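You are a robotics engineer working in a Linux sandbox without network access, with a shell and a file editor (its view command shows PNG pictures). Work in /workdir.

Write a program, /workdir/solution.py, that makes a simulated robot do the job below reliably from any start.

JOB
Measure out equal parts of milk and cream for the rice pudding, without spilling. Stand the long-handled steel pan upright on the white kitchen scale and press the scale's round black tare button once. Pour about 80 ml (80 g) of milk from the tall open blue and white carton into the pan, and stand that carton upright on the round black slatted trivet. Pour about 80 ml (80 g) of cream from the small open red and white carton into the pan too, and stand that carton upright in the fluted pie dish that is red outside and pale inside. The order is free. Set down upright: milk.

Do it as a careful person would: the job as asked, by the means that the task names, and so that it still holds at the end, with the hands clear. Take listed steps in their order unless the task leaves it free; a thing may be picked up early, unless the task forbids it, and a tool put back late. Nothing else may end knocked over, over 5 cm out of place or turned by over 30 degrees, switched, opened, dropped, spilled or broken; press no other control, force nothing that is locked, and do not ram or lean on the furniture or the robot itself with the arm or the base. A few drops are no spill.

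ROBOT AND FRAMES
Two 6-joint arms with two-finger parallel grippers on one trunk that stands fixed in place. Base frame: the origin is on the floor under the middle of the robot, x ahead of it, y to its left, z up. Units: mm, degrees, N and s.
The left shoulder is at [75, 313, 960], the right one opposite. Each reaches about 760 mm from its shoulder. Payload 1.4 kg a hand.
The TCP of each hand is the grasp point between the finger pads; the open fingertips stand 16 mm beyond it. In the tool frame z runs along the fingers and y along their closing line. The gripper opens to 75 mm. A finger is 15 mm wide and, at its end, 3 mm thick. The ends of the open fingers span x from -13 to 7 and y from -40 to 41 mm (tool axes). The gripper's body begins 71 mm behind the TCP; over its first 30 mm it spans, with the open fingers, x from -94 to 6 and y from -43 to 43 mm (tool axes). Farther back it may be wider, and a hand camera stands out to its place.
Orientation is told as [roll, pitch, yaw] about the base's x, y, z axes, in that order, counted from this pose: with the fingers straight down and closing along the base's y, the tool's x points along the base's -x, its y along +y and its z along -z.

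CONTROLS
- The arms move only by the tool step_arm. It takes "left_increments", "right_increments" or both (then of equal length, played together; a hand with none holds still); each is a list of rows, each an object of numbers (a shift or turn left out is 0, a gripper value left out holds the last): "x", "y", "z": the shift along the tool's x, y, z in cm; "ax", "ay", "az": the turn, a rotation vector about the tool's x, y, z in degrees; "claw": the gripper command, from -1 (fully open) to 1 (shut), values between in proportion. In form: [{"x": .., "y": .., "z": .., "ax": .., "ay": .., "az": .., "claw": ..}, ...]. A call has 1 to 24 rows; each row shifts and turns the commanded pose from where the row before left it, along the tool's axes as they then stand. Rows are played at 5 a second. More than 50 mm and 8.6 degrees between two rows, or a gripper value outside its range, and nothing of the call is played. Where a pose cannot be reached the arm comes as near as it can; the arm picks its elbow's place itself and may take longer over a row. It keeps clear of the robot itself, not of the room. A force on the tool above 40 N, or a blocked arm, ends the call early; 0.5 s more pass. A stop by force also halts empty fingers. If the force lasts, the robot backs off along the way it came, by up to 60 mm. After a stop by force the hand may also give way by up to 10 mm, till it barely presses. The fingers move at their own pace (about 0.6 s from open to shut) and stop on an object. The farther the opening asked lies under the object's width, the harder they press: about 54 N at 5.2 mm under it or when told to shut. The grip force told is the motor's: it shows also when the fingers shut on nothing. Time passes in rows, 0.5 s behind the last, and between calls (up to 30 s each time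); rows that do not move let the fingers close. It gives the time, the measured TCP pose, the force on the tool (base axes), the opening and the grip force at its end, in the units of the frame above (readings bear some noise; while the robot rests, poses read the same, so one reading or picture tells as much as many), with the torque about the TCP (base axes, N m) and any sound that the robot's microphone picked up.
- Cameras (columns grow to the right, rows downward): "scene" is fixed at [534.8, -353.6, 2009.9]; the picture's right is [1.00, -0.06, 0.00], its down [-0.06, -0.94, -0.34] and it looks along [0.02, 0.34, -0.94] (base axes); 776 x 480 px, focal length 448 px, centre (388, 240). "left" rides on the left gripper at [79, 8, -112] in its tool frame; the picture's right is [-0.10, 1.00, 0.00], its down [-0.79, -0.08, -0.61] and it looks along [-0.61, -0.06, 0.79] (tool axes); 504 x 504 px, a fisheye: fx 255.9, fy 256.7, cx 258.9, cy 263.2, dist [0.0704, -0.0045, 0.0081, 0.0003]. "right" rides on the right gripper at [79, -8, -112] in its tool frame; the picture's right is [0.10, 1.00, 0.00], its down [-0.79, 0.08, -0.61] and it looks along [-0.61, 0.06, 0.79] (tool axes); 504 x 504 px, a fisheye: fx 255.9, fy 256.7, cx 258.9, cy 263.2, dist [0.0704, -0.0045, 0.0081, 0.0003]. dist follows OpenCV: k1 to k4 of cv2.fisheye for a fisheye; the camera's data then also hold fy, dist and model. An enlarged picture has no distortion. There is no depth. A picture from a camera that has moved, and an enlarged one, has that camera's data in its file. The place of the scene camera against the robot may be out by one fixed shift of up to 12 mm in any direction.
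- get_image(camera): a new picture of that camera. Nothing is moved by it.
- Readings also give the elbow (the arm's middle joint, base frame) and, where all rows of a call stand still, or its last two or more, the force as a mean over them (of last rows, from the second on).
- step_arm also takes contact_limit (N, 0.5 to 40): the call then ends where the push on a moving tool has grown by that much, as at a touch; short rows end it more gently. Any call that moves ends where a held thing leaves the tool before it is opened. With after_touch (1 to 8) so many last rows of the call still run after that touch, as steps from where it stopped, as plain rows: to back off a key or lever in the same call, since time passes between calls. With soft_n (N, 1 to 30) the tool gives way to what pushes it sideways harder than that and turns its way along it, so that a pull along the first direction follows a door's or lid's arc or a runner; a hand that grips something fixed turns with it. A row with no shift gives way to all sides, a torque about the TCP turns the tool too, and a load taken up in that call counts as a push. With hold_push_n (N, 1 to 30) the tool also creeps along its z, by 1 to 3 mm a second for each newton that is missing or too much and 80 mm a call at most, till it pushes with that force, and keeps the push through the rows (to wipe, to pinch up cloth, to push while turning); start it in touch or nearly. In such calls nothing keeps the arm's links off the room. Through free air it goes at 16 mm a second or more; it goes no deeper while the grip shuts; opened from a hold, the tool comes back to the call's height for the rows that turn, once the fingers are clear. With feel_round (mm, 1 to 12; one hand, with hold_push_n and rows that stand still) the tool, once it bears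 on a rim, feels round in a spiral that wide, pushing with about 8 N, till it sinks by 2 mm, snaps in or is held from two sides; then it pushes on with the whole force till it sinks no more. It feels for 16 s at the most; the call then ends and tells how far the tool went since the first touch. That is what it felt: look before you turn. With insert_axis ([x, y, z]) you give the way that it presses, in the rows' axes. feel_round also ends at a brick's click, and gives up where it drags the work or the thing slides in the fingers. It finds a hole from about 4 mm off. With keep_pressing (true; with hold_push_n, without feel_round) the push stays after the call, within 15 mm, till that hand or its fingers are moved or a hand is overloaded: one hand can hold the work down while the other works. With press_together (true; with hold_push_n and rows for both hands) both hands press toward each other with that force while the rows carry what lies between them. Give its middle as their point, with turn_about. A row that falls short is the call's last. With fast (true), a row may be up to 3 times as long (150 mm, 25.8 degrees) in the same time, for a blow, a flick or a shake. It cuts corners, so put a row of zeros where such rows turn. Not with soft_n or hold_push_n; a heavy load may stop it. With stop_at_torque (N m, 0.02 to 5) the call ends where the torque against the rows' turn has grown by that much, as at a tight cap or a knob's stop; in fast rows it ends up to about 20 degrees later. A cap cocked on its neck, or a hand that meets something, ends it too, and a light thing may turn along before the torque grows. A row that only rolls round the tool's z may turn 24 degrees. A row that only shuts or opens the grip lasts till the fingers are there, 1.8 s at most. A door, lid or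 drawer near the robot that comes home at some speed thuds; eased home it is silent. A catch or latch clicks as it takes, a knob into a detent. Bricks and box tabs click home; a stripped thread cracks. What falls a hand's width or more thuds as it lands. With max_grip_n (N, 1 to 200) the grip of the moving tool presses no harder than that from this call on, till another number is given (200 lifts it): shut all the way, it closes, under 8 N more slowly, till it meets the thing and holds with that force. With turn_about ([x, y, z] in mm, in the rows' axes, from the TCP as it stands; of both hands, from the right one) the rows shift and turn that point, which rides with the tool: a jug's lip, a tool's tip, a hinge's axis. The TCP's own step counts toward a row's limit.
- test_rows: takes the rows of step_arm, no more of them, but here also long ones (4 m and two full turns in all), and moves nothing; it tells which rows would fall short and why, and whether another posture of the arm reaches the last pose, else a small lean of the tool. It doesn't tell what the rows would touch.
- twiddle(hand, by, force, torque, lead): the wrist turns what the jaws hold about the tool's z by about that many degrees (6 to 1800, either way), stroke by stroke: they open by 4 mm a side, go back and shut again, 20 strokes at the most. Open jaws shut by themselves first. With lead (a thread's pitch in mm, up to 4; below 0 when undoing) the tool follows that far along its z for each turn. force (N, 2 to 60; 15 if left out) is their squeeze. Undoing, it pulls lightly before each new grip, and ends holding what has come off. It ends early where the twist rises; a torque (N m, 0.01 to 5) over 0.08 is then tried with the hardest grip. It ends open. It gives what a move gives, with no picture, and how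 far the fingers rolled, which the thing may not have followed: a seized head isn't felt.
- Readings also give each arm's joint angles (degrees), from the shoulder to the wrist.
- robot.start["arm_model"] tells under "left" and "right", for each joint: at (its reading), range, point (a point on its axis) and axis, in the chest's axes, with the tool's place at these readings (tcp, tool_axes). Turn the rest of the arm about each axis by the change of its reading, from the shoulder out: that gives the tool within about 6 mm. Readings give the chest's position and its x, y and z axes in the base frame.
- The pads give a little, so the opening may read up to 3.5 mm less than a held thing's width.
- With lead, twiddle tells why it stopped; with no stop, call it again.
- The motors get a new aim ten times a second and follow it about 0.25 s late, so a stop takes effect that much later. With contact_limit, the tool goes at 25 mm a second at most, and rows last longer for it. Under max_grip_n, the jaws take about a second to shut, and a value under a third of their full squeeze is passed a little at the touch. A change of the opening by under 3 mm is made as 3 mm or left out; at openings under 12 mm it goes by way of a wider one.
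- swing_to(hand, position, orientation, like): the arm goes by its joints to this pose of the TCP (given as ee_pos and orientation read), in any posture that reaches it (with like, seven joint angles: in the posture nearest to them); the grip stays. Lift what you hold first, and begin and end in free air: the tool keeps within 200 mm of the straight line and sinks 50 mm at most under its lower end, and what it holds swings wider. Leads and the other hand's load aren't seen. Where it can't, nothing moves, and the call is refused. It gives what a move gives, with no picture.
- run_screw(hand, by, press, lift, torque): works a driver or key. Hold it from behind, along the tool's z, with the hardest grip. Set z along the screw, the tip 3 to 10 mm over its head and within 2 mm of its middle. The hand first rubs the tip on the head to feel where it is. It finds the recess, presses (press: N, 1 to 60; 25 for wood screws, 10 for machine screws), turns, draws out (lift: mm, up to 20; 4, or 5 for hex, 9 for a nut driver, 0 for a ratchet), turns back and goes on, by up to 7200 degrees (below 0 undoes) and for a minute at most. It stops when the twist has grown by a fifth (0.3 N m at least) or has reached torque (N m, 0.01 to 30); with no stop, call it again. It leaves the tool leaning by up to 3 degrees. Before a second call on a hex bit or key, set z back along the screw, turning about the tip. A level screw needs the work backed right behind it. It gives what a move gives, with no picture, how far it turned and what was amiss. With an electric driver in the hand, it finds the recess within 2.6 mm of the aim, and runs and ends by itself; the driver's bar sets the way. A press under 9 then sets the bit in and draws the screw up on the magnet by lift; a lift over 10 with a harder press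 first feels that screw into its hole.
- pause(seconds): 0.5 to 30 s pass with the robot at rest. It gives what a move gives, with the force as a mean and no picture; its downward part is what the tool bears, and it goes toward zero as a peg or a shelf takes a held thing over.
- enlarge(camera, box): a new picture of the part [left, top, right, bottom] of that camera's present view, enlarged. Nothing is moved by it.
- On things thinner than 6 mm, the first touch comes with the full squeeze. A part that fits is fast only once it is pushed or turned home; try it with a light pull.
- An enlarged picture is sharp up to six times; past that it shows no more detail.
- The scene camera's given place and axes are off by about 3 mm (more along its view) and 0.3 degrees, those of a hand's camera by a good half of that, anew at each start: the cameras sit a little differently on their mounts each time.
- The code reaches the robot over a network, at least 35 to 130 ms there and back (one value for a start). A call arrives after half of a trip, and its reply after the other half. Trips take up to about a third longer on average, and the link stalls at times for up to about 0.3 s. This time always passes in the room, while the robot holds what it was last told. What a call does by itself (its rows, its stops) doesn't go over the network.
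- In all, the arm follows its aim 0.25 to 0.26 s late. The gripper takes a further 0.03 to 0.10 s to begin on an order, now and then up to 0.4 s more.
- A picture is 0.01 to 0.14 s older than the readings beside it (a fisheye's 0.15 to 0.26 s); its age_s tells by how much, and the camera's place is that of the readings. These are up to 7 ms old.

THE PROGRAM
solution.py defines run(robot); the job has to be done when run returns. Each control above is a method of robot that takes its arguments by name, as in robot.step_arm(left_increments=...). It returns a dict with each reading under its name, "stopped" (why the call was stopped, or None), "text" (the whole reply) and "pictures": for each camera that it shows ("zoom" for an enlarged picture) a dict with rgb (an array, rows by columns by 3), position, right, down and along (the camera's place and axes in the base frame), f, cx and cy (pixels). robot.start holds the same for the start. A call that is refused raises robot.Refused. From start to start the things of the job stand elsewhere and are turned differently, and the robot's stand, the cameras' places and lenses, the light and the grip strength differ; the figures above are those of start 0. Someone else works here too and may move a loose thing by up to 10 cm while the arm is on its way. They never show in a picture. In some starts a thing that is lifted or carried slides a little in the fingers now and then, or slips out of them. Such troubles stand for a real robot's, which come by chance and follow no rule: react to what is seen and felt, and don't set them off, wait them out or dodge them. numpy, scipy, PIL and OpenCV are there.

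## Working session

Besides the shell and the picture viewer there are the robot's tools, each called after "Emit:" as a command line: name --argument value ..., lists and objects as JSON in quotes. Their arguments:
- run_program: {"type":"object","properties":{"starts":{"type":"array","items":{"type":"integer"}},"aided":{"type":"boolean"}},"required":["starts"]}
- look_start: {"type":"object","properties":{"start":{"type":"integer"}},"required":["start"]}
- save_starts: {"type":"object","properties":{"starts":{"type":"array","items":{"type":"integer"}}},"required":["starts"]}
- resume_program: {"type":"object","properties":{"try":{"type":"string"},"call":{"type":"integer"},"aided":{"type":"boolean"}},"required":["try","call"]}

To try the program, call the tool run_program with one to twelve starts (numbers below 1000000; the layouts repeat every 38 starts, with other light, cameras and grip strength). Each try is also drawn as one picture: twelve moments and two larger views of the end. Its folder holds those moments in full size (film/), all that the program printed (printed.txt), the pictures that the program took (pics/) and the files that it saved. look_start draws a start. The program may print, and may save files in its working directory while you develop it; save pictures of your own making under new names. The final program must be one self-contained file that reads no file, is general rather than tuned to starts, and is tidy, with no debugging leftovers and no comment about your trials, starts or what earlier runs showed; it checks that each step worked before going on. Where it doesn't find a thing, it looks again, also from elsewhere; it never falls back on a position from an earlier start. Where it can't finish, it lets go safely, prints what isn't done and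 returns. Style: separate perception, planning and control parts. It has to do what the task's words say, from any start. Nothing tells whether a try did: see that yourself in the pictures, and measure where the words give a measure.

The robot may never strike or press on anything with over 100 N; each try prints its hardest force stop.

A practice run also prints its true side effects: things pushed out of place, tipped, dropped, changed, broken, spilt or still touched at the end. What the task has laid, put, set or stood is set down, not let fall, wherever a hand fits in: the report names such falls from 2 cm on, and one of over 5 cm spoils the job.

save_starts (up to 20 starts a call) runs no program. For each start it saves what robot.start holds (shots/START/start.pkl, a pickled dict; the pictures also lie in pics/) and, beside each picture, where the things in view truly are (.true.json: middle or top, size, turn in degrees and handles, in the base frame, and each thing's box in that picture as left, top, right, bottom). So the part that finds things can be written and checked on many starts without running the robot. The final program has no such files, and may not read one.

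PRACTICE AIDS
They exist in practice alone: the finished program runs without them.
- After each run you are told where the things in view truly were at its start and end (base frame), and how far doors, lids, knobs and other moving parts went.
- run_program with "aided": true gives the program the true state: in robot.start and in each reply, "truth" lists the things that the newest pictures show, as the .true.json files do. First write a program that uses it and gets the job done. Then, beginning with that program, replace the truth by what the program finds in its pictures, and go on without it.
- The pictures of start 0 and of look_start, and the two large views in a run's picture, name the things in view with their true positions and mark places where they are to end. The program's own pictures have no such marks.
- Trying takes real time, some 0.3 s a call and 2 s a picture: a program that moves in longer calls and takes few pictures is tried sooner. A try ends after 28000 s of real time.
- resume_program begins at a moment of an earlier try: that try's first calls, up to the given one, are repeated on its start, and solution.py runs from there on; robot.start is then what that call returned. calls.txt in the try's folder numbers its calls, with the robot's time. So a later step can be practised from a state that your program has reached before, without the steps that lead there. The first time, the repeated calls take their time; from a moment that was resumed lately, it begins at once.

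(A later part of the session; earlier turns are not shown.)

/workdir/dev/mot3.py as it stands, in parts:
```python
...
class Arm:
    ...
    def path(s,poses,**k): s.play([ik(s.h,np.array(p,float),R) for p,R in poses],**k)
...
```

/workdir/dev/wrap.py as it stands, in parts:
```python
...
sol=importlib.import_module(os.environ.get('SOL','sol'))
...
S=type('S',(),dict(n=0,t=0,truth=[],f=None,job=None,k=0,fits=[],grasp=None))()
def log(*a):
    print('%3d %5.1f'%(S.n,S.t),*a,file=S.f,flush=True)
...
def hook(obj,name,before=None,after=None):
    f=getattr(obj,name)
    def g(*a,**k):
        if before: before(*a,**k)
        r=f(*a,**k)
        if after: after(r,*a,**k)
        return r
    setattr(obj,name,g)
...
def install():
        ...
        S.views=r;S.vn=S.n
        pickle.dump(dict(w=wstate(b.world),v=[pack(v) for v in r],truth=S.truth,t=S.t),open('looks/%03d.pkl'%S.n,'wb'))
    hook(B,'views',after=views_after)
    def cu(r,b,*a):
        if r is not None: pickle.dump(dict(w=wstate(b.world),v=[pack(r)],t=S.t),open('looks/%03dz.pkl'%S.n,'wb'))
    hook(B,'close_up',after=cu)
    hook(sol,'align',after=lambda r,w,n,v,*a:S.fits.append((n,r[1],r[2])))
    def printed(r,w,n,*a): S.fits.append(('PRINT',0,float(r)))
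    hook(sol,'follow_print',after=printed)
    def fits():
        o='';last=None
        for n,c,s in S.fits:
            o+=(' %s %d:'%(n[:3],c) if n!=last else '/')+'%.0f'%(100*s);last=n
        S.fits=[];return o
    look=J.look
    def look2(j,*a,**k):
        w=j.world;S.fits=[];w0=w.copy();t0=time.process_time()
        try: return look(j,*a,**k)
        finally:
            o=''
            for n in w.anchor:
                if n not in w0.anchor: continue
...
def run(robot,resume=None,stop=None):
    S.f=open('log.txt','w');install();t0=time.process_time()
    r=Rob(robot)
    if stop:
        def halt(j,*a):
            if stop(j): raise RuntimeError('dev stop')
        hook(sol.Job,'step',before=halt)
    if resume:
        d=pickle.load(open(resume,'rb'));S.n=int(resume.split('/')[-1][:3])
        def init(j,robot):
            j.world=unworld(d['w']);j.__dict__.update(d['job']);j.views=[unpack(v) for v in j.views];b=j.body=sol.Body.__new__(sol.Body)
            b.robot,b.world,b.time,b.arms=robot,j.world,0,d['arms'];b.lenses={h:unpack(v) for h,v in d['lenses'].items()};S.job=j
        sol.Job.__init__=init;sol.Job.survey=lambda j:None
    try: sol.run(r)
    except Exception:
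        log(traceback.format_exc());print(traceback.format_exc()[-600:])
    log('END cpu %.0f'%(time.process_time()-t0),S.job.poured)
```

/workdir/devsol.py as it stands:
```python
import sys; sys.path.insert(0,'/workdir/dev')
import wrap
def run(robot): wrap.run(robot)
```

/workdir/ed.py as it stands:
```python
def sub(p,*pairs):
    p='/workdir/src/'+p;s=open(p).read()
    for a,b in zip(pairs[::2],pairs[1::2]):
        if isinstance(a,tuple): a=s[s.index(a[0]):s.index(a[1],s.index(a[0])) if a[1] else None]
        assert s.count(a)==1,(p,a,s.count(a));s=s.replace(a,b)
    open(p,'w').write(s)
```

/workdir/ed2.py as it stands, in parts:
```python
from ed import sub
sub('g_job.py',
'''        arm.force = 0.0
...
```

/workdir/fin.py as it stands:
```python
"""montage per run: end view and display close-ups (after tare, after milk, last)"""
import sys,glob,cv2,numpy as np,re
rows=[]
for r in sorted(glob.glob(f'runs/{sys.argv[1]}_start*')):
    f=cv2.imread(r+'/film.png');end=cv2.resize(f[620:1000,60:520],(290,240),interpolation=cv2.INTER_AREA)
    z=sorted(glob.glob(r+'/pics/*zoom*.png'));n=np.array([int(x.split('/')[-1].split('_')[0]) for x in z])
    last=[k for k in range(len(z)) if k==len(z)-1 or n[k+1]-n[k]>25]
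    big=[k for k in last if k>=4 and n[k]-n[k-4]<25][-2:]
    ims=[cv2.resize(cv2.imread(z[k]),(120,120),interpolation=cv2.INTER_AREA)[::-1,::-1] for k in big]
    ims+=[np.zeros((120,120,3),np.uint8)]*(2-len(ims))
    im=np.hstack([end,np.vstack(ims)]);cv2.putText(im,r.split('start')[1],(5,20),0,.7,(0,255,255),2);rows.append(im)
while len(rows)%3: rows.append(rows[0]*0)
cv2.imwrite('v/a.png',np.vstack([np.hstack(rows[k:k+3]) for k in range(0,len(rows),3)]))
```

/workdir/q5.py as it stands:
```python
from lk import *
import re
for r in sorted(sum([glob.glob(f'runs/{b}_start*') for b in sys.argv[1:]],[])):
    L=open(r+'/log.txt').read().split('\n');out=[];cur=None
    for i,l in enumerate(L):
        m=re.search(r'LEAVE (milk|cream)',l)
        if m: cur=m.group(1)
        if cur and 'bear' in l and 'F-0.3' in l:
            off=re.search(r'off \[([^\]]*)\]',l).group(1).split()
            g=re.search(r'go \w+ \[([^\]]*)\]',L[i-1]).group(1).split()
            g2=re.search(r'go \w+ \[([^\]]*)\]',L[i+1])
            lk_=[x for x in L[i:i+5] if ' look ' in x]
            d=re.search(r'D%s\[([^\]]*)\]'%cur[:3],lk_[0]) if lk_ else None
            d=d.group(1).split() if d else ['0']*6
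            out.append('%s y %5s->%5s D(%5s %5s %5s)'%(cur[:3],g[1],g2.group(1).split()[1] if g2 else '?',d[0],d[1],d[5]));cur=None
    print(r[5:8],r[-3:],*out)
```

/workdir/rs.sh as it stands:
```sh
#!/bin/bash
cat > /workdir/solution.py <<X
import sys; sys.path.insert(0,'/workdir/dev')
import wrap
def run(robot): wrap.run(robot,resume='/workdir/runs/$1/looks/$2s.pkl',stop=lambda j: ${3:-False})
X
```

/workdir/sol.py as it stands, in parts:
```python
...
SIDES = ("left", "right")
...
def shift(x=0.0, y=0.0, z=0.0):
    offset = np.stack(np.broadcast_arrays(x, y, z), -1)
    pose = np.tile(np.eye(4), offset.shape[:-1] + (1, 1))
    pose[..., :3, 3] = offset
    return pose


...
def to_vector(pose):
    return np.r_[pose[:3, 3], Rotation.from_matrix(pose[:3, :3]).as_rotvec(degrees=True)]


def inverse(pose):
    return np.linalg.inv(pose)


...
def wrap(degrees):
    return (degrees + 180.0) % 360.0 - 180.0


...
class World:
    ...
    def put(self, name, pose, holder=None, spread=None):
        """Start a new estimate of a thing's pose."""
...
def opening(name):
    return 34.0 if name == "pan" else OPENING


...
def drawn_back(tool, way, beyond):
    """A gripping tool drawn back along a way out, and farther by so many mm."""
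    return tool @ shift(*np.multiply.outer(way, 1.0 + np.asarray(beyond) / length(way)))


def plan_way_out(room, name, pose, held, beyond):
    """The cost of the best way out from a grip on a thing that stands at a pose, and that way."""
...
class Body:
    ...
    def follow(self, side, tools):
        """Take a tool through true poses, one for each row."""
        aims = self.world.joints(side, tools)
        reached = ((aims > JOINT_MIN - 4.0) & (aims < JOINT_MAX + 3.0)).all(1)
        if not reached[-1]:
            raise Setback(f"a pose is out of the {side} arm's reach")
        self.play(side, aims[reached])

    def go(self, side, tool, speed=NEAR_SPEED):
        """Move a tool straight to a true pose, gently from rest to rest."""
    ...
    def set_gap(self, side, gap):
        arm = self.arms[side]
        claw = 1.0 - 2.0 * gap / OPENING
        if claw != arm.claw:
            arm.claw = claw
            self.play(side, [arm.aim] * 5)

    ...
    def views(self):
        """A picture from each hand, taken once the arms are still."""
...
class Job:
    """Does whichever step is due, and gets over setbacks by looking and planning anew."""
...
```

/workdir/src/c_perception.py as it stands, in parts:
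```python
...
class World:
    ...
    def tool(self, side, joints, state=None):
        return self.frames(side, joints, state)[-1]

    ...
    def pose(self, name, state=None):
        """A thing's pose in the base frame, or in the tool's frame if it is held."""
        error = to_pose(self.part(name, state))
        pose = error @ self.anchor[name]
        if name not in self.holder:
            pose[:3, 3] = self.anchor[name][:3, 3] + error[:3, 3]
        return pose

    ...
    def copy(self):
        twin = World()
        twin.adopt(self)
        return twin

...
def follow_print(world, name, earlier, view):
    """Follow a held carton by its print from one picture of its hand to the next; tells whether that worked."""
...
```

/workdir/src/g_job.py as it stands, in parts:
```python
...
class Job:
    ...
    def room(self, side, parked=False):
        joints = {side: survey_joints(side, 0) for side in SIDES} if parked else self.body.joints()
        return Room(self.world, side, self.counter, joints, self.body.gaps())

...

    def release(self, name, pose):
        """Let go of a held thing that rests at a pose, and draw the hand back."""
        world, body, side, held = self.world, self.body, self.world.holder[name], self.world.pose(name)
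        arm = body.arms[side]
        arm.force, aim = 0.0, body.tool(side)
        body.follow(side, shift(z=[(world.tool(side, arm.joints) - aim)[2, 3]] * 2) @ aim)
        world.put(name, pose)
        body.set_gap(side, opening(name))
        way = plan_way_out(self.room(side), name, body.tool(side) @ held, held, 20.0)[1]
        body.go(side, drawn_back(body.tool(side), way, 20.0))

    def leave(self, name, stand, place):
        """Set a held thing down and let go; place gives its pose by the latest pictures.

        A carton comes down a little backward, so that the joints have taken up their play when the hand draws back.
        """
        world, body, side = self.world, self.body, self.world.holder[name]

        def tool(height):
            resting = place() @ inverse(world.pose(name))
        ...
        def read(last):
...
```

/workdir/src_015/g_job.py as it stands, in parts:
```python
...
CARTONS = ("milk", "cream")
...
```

Emit:
resume_program --try "034_start290" --call 286

```text
start 290: the program ran to its end; ended at 350 s after 27 calls; force stops 0; side effects: none; picture: runs/036_start290/film.png
truly, at the start (base frame, mm): milk pan middle [483.0, 325.0, 949.0], turned 90.0 degrees; kitchen scale pan top [588.0, -20.0, 918.0], turned -90.0 degrees; kitchen scale tare button middle [484.0, -75.0, 919.0], slid to -0.0 (shut 0.0, open 2.0); milk carton middle [654.0, 140.0, 1016.0], turned 100.0 degrees; trivet middle [615.0, 330.0, 909.0], turned -90.0 degrees; heavy cream carton middle [464.0, -298.0, 966.0], turned 130.0 degrees; pie dish middle [732.0, -324.0, 922.0], turned -1.0 degrees; lid middle [450.0, 750.0, 905.0], turned -90.0 degrees; dish cupboard drawer middle [596.0, -276.0, 779.0], slid to -0.0 (shut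 0.0, open 465.0); kitchen scale middle [570.0, -20.0, 909.0], turned -90.0 degrees; cinnamon sugar jar middle [694.0, 470.0, 981.0], turned -90.0 degrees; left pantry cupboard door middle [401.0, 648.0, 510.0], turned to 0.0 degrees (shut 0.0, open 108.0); slow cooker dial middle [703.0, 350.0, 943.0], turned to 0.0 degrees (shut 0.0, open 180.0); mixing bowl middle [711.0, 726.0, 974.0], turned -90.0 degrees; mesh strainer middle [670.0, 759.0, 1018.0], turned -38.0 degrees
truly, at the end (base frame, mm): milk pan middle [663.0, -27.0, 967.0], turned -1.0 degrees; kitchen scale tare button middle [484.0, -75.0, 919.0], slid to -0.0 (shut 0.0, open 2.0); milk carton middle [617.0, 354.0, 1034.0], turned 63.0 degrees; trivet middle [615.0, 330.0, 909.0], turned -90.0 degrees; heavy cream carton middle [464.0, -298.0, 966.0], turned 130.0 degrees; pie dish middle [732.0, -324.0, 922.0], turned -1.0 degrees; kitchen scale middle [570.0, -20.0, 909.0], turned -90.0 degrees; dish cupboard drawer middle [596.0, -276.0, 779.0], slid to -0.0 (shut 0.0, open 465.0)
truly, parts that move: kitchen scale tare button slides from 0 (shut) to 2 (open) mm: -0 at the start, -0 to 2 on the way, -0 at the end; dish cupboard drawer slides from 0 (shut) to 465 (open) mm: -0 at the start, -0 to -0 on the way, -0 at the end; left pantry cupboard door turns from 0 (shut) to 108 (open) degrees: 0 at the start, 0 to 0 on the way, 0 at the end; slow cooker dial turns from 0 (shut) to 180 (open) degrees: 0 at the start, 0 to 0 on the way, 0 at the end
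Traceback (most recent call last):
  File "/workdir/dev/wrap.py", line 135, in run
    try: sol.run(r)
         ~~~~~~~^^^
  File "/workdir/sol.py", line 2096, in run
    job.work()
    ~~~~~~~~^^
  File "/workdir/sol.py", line 2060, in work
    self.step()
    ~~~~~~~~~^^
  File "/workdir/dev/wrap.py", line 38, in g
    if before: before(*a,**k)
               ~~~~~~^^^^^^^^
  File "/workdir/dev/wrap.py", line 127, in halt
    if stop(j): raise RuntimeError('dev stop')
                ^^^^^^^^^^^^^^^^^^^^^^^^^^^^^^
RuntimeError: dev stop
```

```bash
cd /workdir; sed -i "s/    except Exception:/    except StopIteration: pass\n    except Exception:/; s/raise RuntimeError('dev stop')/raise StopIteration/" dev/wrap.py; cat > solution.py <<'E'
import sys; sys.path.insert(0,'/workdir/dev')
import wrap
from wrap import *
def release(self,name,pose):
    world, body, side, held = self.world, self.body, self.world.holder[name], self.world.pose(name)
    arm=body.arms[side];k=SIDES.index(side);t=world.copy();last=[self.views[k]]
    def note(tag):
        v=body.views()[k];ok=follow_print(t,name,last[0],v);last[0]=v
        print(tag,ok,to_vector(t.pose(name)@inverse(held)),'q-aim',np.round(arm.joints-arm.aim,2).tolist(),arm.sense,arm.gap)
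    note('down')
    arm.force, aim = 0.0, body.tool(side)
    body.follow(side, shift(z=[(world.tool(side, arm.joints) - aim)[2, 3]] * 2) @ aim)
    note('relief')
    world.put(name, pose)
    body.set_gap(side, opening(name));note('open')
    T=body.tool(side)
    for d in(8,16,26,38,55,82):
        body.go(side,T@shift(z=-d));note('back%d'%d)
    raise StopIteration
sol.Job.release=release
def run(robot): wrap.run(robot,resume='/workdir/runs/034_start290/looks/286s.pkl')
E
```

```text
(no output)
```

Emit:
resume_program --try "034_start290" --call 286

```text
start 290: the program crashed; ended at 313 s after 0 calls; force stops 0; side effects: milk carton is still touched; picture: runs/037_start290/film.png
truly, at the start (base frame, mm): milk pan middle [483.0, 325.0, 949.0], turned 90.0 degrees; kitchen scale pan top [588.0, -20.0, 918.0], turned -90.0 degrees; kitchen scale tare button middle [484.0, -75.0, 919.0], slid to -0.0 (shut 0.0, open 2.0); milk carton middle [654.0, 140.0, 1016.0], turned 100.0 degrees; trivet middle [615.0, 330.0, 909.0], turned -90.0 degrees; heavy cream carton middle [464.0, -298.0, 966.0], turned 130.0 degrees; pie dish middle [732.0, -324.0, 922.0], turned -1.0 degrees; lid middle [450.0, 750.0, 905.0], turned -90.0 degrees; dish cupboard drawer middle [596.0, -276.0, 779.0], slid to -0.0 (shut 0.0, open 465.0); kitchen scale middle [570.0, -20.0, 909.0], turned -90.0 degrees; cinnamon sugar jar middle [694.0, 470.0, 981.0], turned -90.0 degrees; left pantry cupboard door middle [401.0, 648.0, 510.0], turned to 0.0 degrees (shut 0.0, open 108.0); slow cooker dial middle [703.0, 350.0, 943.0], turned to 0.0 degrees (shut 0.0, open 180.0); mixing bowl middle [711.0, 726.0, 974.0], turned -90.0 degrees; mesh strainer middle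 [670.0, 759.0, 1018.0], turned -38.0 degrees
truly, at the end (base frame, mm): milk pan middle [663.0, -27.0, 967.0], turned -1.0 degrees; kitchen scale pan top [588.0, -20.0, 918.0], turned -90.0 degrees; kitchen scale tare button middle [484.0, -75.0, 919.0], slid to -0.0 (shut 0.0, open 2.0); milk carton middle [602.0, 120.0, 1064.0], turned 54.0 degrees; trivet middle [615.0, 330.0, 909.0], turned -90.0 degrees; heavy cream carton middle [464.0, -298.0, 966.0], turned 130.0 degrees; pie dish middle [732.0, -324.0, 922.0], turned -1.0 degrees; kitchen scale middle [570.0, -20.0, 909.0], turned -90.0 degrees; stoneware crock middle [850.0, 350.0, 1008.0], turned -90.0 degrees; wooden spoon middle [802.0, 410.0, 1042.0], turned -5.0 degrees; slow cooker middle [849.0, 350.0, 983.0], turned -90.0 degrees; cinnamon sugar jar middle [694.0, 470.0, 981.0], turned -90.0 degrees
truly, parts that move: kitchen scale tare button slides from 0 (shut) to 2 (open) mm: -0 at the start, -0 to -0 on the way, -0 at the end; dish cupboard drawer slides from 0 (shut) to 465 (open) mm: -0 at the start, -0 to -0 on the way, -0 at the end; left pantry cupboard door turns from 0 (shut) to 108 (open) degrees: 0 at the start, 0 to 0 on the way, 0 at the end; slow cooker dial turns from 0 (shut) to 180 (open) degrees: 0 at the start, 0 to 0 on the way, 0 at the end
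Traceback (most recent call last):
  File "solution.py", line 21, in run
    def run(robot): wrap.run(robot,resume='/workdir/runs/034_start290/looks/286s.pkl')
                    ^^^^^^^^
AttributeError: 'function' object has no attribute 'run'
```

```bash
cd /workdir; sed -i 's/^import wrap$/import wrap as W/; s/wrap.run(/W.run(/' solution.py
```

```text
(no output)
```

Emit:
resume_program --try "034_start290" --call 286

```text
start 290: the program ran to its end; ended at 355 s after 49 calls; force stops 0; side effects: none; picture: runs/038_start290/film.png
truly, at the start (base frame, mm): milk pan middle [483.0, 325.0, 949.0], turned 90.0 degrees; kitchen scale pan top [588.0, -20.0, 918.0], turned -90.0 degrees; kitchen scale tare button middle [484.0, -75.0, 919.0], slid to -0.0 (shut 0.0, open 2.0); milk carton middle [654.0, 140.0, 1016.0], turned 100.0 degrees; trivet middle [615.0, 330.0, 909.0], turned -90.0 degrees; heavy cream carton middle [464.0, -298.0, 966.0], turned 130.0 degrees; pie dish middle [732.0, -324.0, 922.0], turned -1.0 degrees; lid middle [450.0, 750.0, 905.0], turned -90.0 degrees; dish cupboard drawer middle [596.0, -276.0, 779.0], slid to -0.0 (shut 0.0, open 465.0); kitchen scale middle [570.0, -20.0, 909.0], turned -90.0 degrees; cinnamon sugar jar middle [694.0, 470.0, 981.0], turned -90.0 degrees; left pantry cupboard door middle [401.0, 648.0, 510.0], turned to 0.0 degrees (shut 0.0, open 108.0); slow cooker dial middle [703.0, 350.0, 943.0], turned to 0.0 degrees (shut 0.0, open 180.0); mixing bowl middle [711.0, 726.0, 974.0], turned -90.0 degrees; mesh strainer middle [670.0, 759.0, 1018.0], turned -38.0 degrees
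truly, at the end (base frame, mm): milk pan middle [663.0, -27.0, 967.0], turned -1.0 degrees; kitchen scale pan top [588.0, -20.0, 918.0], turned -90.0 degrees; kitchen scale tare button middle [484.0, -75.0, 919.0], slid to -0.0 (shut 0.0, open 2.0); milk carton middle [614.0, 354.0, 1034.0], turned 65.0 degrees; trivet middle [615.0, 330.0, 909.0], turned -90.0 degrees; heavy cream carton middle [464.0, -298.0, 966.0], turned 130.0 degrees; pie dish middle [732.0, -324.0, 922.0], turned -1.0 degrees; cinnamon sugar jar middle [694.0, 470.0, 981.0], turned -90.0 degrees; slow cooker dial middle [703.0, 350.0, 943.0], turned to 0.0 degrees (shut 0.0, open 180.0); wooden spoon middle [802.0, 410.0, 1042.0], turned -5.0 degrees; kitchen scale middle [570.0, -20.0, 909.0], turned -90.0 degrees; lid middle [450.0, 650.0, 905.0], turned -90.0 degrees; stoneware crock middle [850.0, 350.0, 1008.0], turned -90.0 degrees; slow cooker middle [849.0, 350.0, 983.0], turned -90.0 degrees; mixing bowl middle [711.0, 726.0, 974.0], turned -90.0 degrees; mesh strainer middle [670.0, 759.0, 1018.0], turned -38.0 degrees
truly, parts that move: kitchen scale tare button slides from 0 (shut) to 2 (open) mm: -0 at the start, -0 to -0 on the way, -0 at the end; dish cupboard drawer slides from 0 (shut) to 465 (open) mm: -0 at the start, -0 to -0 on the way, -0 at the end; left pantry cupboard door turns from 0 (shut) to 108 (open) degrees: 0 at the start, 0 to 0 on the way, 0 at the end; slow cooker dial turns from 0 (shut) to 180 (open) degrees: 0 at the start, 0 to 0 on the way, 0 at the end
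down True [-0.  -0.1 -0.1  0.2 -0.1  0. ] q-aim [0.08, -0.52, 0.52, -1.05, 0.18, -0.03] [-1.  1.  1. -1. -1. -1.] 66.4
relief True [-0.  -0.1 -0.1 -0.   0.   0. ] q-aim [-0.02, -0.36, 0.43, -0.43, 0.08, -0.13] [-1. -1. -1.  1. -1. -1.] 66.4
open True [ 0.8  2.9  1.3  0.9  1.3 -1.7] q-aim [-0.02, -0.36, 0.43, -0.43, 0.08, -0.03] [-1. -1. -1.  1. -1. -1.] 75.1
back8 True [-3.9  2.6  7.8  0.   1.  -1.7] q-aim [0.09, -0.07, 0.89, -0.54, 0.68, -0.12] [-1. -1.  1. -1. -1. -1.] 75.1
back16 True [-4.   2.  14.7 -2.7  0.8 -1.7] q-aim [0.03, -0.11, 0.9, -0.5, 0.7, 0.01] [-1. -1.  1. -1. -1. -1.] 75.1
back26 True [-3.4  2.4 23.7 -3.7  0.8 -1.6] q-aim [-0.01, -0.1, 0.87, -0.41, 0.45, 0.21] [-1. -1.  1. -1. -1. -1.] 75.1
back38 True [-6.9  3.3 35.9 -3.6  0.2 -1.1] q-aim [0.01, 0.03, 0.83, 0.38, 0.25, -0.09] [-1. -1.  1.  1. -1. -1.] 75.1
back55 True [-4.9  2.9 53.2 -3.3  0.4 -1. ] q-aim [-0.04, -0.27, 0.75, 0.63, 0.26, 0.04] [-1. -1.  1.  1. -1. -1.] 75.1
back82 True [-4.3  2.1 78.1 -2.9  0.8 -1.1] q-aim [0.14, -0.02, 0.61, 0.49, 0.57, -0.04] [-1. -1.  1.  1. -1. -1.] 75.1
```

```bash
cd /workdir; cat > ed3.py <<'E'
from ed import sub
sub('g_job.py',
('    def release(self, name, pose):','    def leave('),
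'''    def release(self, name, pose):
        """Let go of a held thing that rests at a pose, follow a carton that settles to one side, and draw back."""
        world, body, side, held = self.world, self.body, self.world.holder[name], self.world.pose(name)
        arm, holding, earlier, aim = body.arms[side], world.copy(), body.lenses[side], body.tool(side)
        arm.force = 0.0
        body.follow(side, shift(z=[(world.tool(side, arm.joints) - aim)[2, 3]] * 2) @ aim)
        world.put(name, pose)
        body.set_gap(side, opening(name))
        if name in CARTONS and follow_print(holding, name, earlier, body.views()[SIDES.index(side)]):
            aside = np.clip((holding.pose(name) @ inverse(held))[1, 3], -4.0, 4.0)
            body.go(side, body.tool(side) @ shift(y=aside))
        way = plan_way_out(self.room(side), name, body.tool(side) @ held, held, 20.0)[1]
        body.go(side, drawn_back(body.tool(side), way, 20.0))

''')
E
python3 ed3.py; ./build.sh; python3 - <<'E'
s=open('/workdir/dev/wrap.py').read()
s=s.replace("    hook(sol,'follow_print',after=printed)\n","""    hook(sol,'follow_print',after=printed)
    def pb(w,n,*a): S.h0=w.pose(n)
    def pa(r,w,n,*a):
        if w is not S.job.world: log('  settle',n,r,to_vector(w.pose(n)@inverse(S.h0)))
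    hook(sol,'follow_print',before=pb,after=pa)
""")
open('/workdir/dev/wrap.py','w').write(s)
E
./rs.sh 034_start290 286 "j.stands('milk')"
```

```text
(no output)
```

Emit:
resume_program --try "034_start290" --call 286

```text
start 290: the program ran to its end; ended at 352 s after 31 calls; force stops 0; side effects: none; picture: runs/039_start290/film.png
truly, at the start (base frame, mm): milk pan middle [483.0, 325.0, 949.0], turned 90.0 degrees; kitchen scale pan top [588.0, -20.0, 918.0], turned -90.0 degrees; kitchen scale tare button middle [484.0, -75.0, 919.0], slid to -0.0 (shut 0.0, open 2.0); milk carton middle [654.0, 140.0, 1016.0], turned 100.0 degrees; trivet middle [615.0, 330.0, 909.0], turned -90.0 degrees; heavy cream carton middle [464.0, -298.0, 966.0], turned 130.0 degrees; pie dish middle [732.0, -324.0, 922.0], turned -1.0 degrees; lid middle [450.0, 750.0, 905.0], turned -90.0 degrees; dish cupboard drawer middle [596.0, -276.0, 779.0], slid to -0.0 (shut 0.0, open 465.0); kitchen scale middle [570.0, -20.0, 909.0], turned -90.0 degrees; cinnamon sugar jar middle [694.0, 470.0, 981.0], turned -90.0 degrees; left pantry cupboard door middle [401.0, 648.0, 510.0], turned to 0.0 degrees (shut 0.0, open 108.0); slow cooker dial middle [703.0, 350.0, 943.0], turned to 0.0 degrees (shut 0.0, open 180.0); mixing bowl middle [711.0, 726.0, 974.0], turned -90.0 degrees; mesh strainer middle [670.0, 759.0, 1018.0], turned -38.0 degrees
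truly, at the end (base frame, mm): milk pan middle [663.0, -27.0, 967.0], turned -1.0 degrees; kitchen scale tare button middle [484.0, -75.0, 919.0], slid to -0.0 (shut 0.0, open 2.0); milk carton middle [618.0, 353.0, 1034.0], turned 58.0 degrees; trivet middle [615.0, 330.0, 909.0], turned -90.0 degrees; heavy cream carton middle [464.0, -298.0, 966.0], turned 130.0 degrees; pie dish middle [732.0, -324.0, 922.0], turned -1.0 degrees; kitchen scale middle [570.0, -20.0, 909.0], turned -90.0 degrees; dish cupboard drawer middle [596.0, -276.0, 779.0], slid to -0.0 (shut 0.0, open 465.0)
truly, parts that move: kitchen scale tare button slides from 0 (shut) to 2 (open) mm: -0 at the start, -0 to -0 on the way, -0 at the end; dish cupboard drawer slides from 0 (shut) to 465 (open) mm: -0 at the start, -0 to -0 on the way, -0 at the end; left pantry cupboard door turns from 0 (shut) to 108 (open) degrees: 0 at the start, 0 to 0 on the way, 0 at the end; slow cooker dial turns from 0 (shut) to 180 (open) degrees: 0 at the start, 0 to 0 on the way, 0 at the end
```

```bash
cd /workdir; grep settle runs/039_start290/log.txt; cp devsol.py solution.py; cp -r src src_040
timeout 300 python3 sim.py 2 12 2>&1 | tail -2
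```

```text
304 333.1   settle milk True [ 0.8  2.4  0.3  0.9  0.1 -1.6]

    t259 calls 123 pics 156 cpu 8 g78 ['l:pan', 'MOVE trivet', '!trivet', 'l:milk']
```

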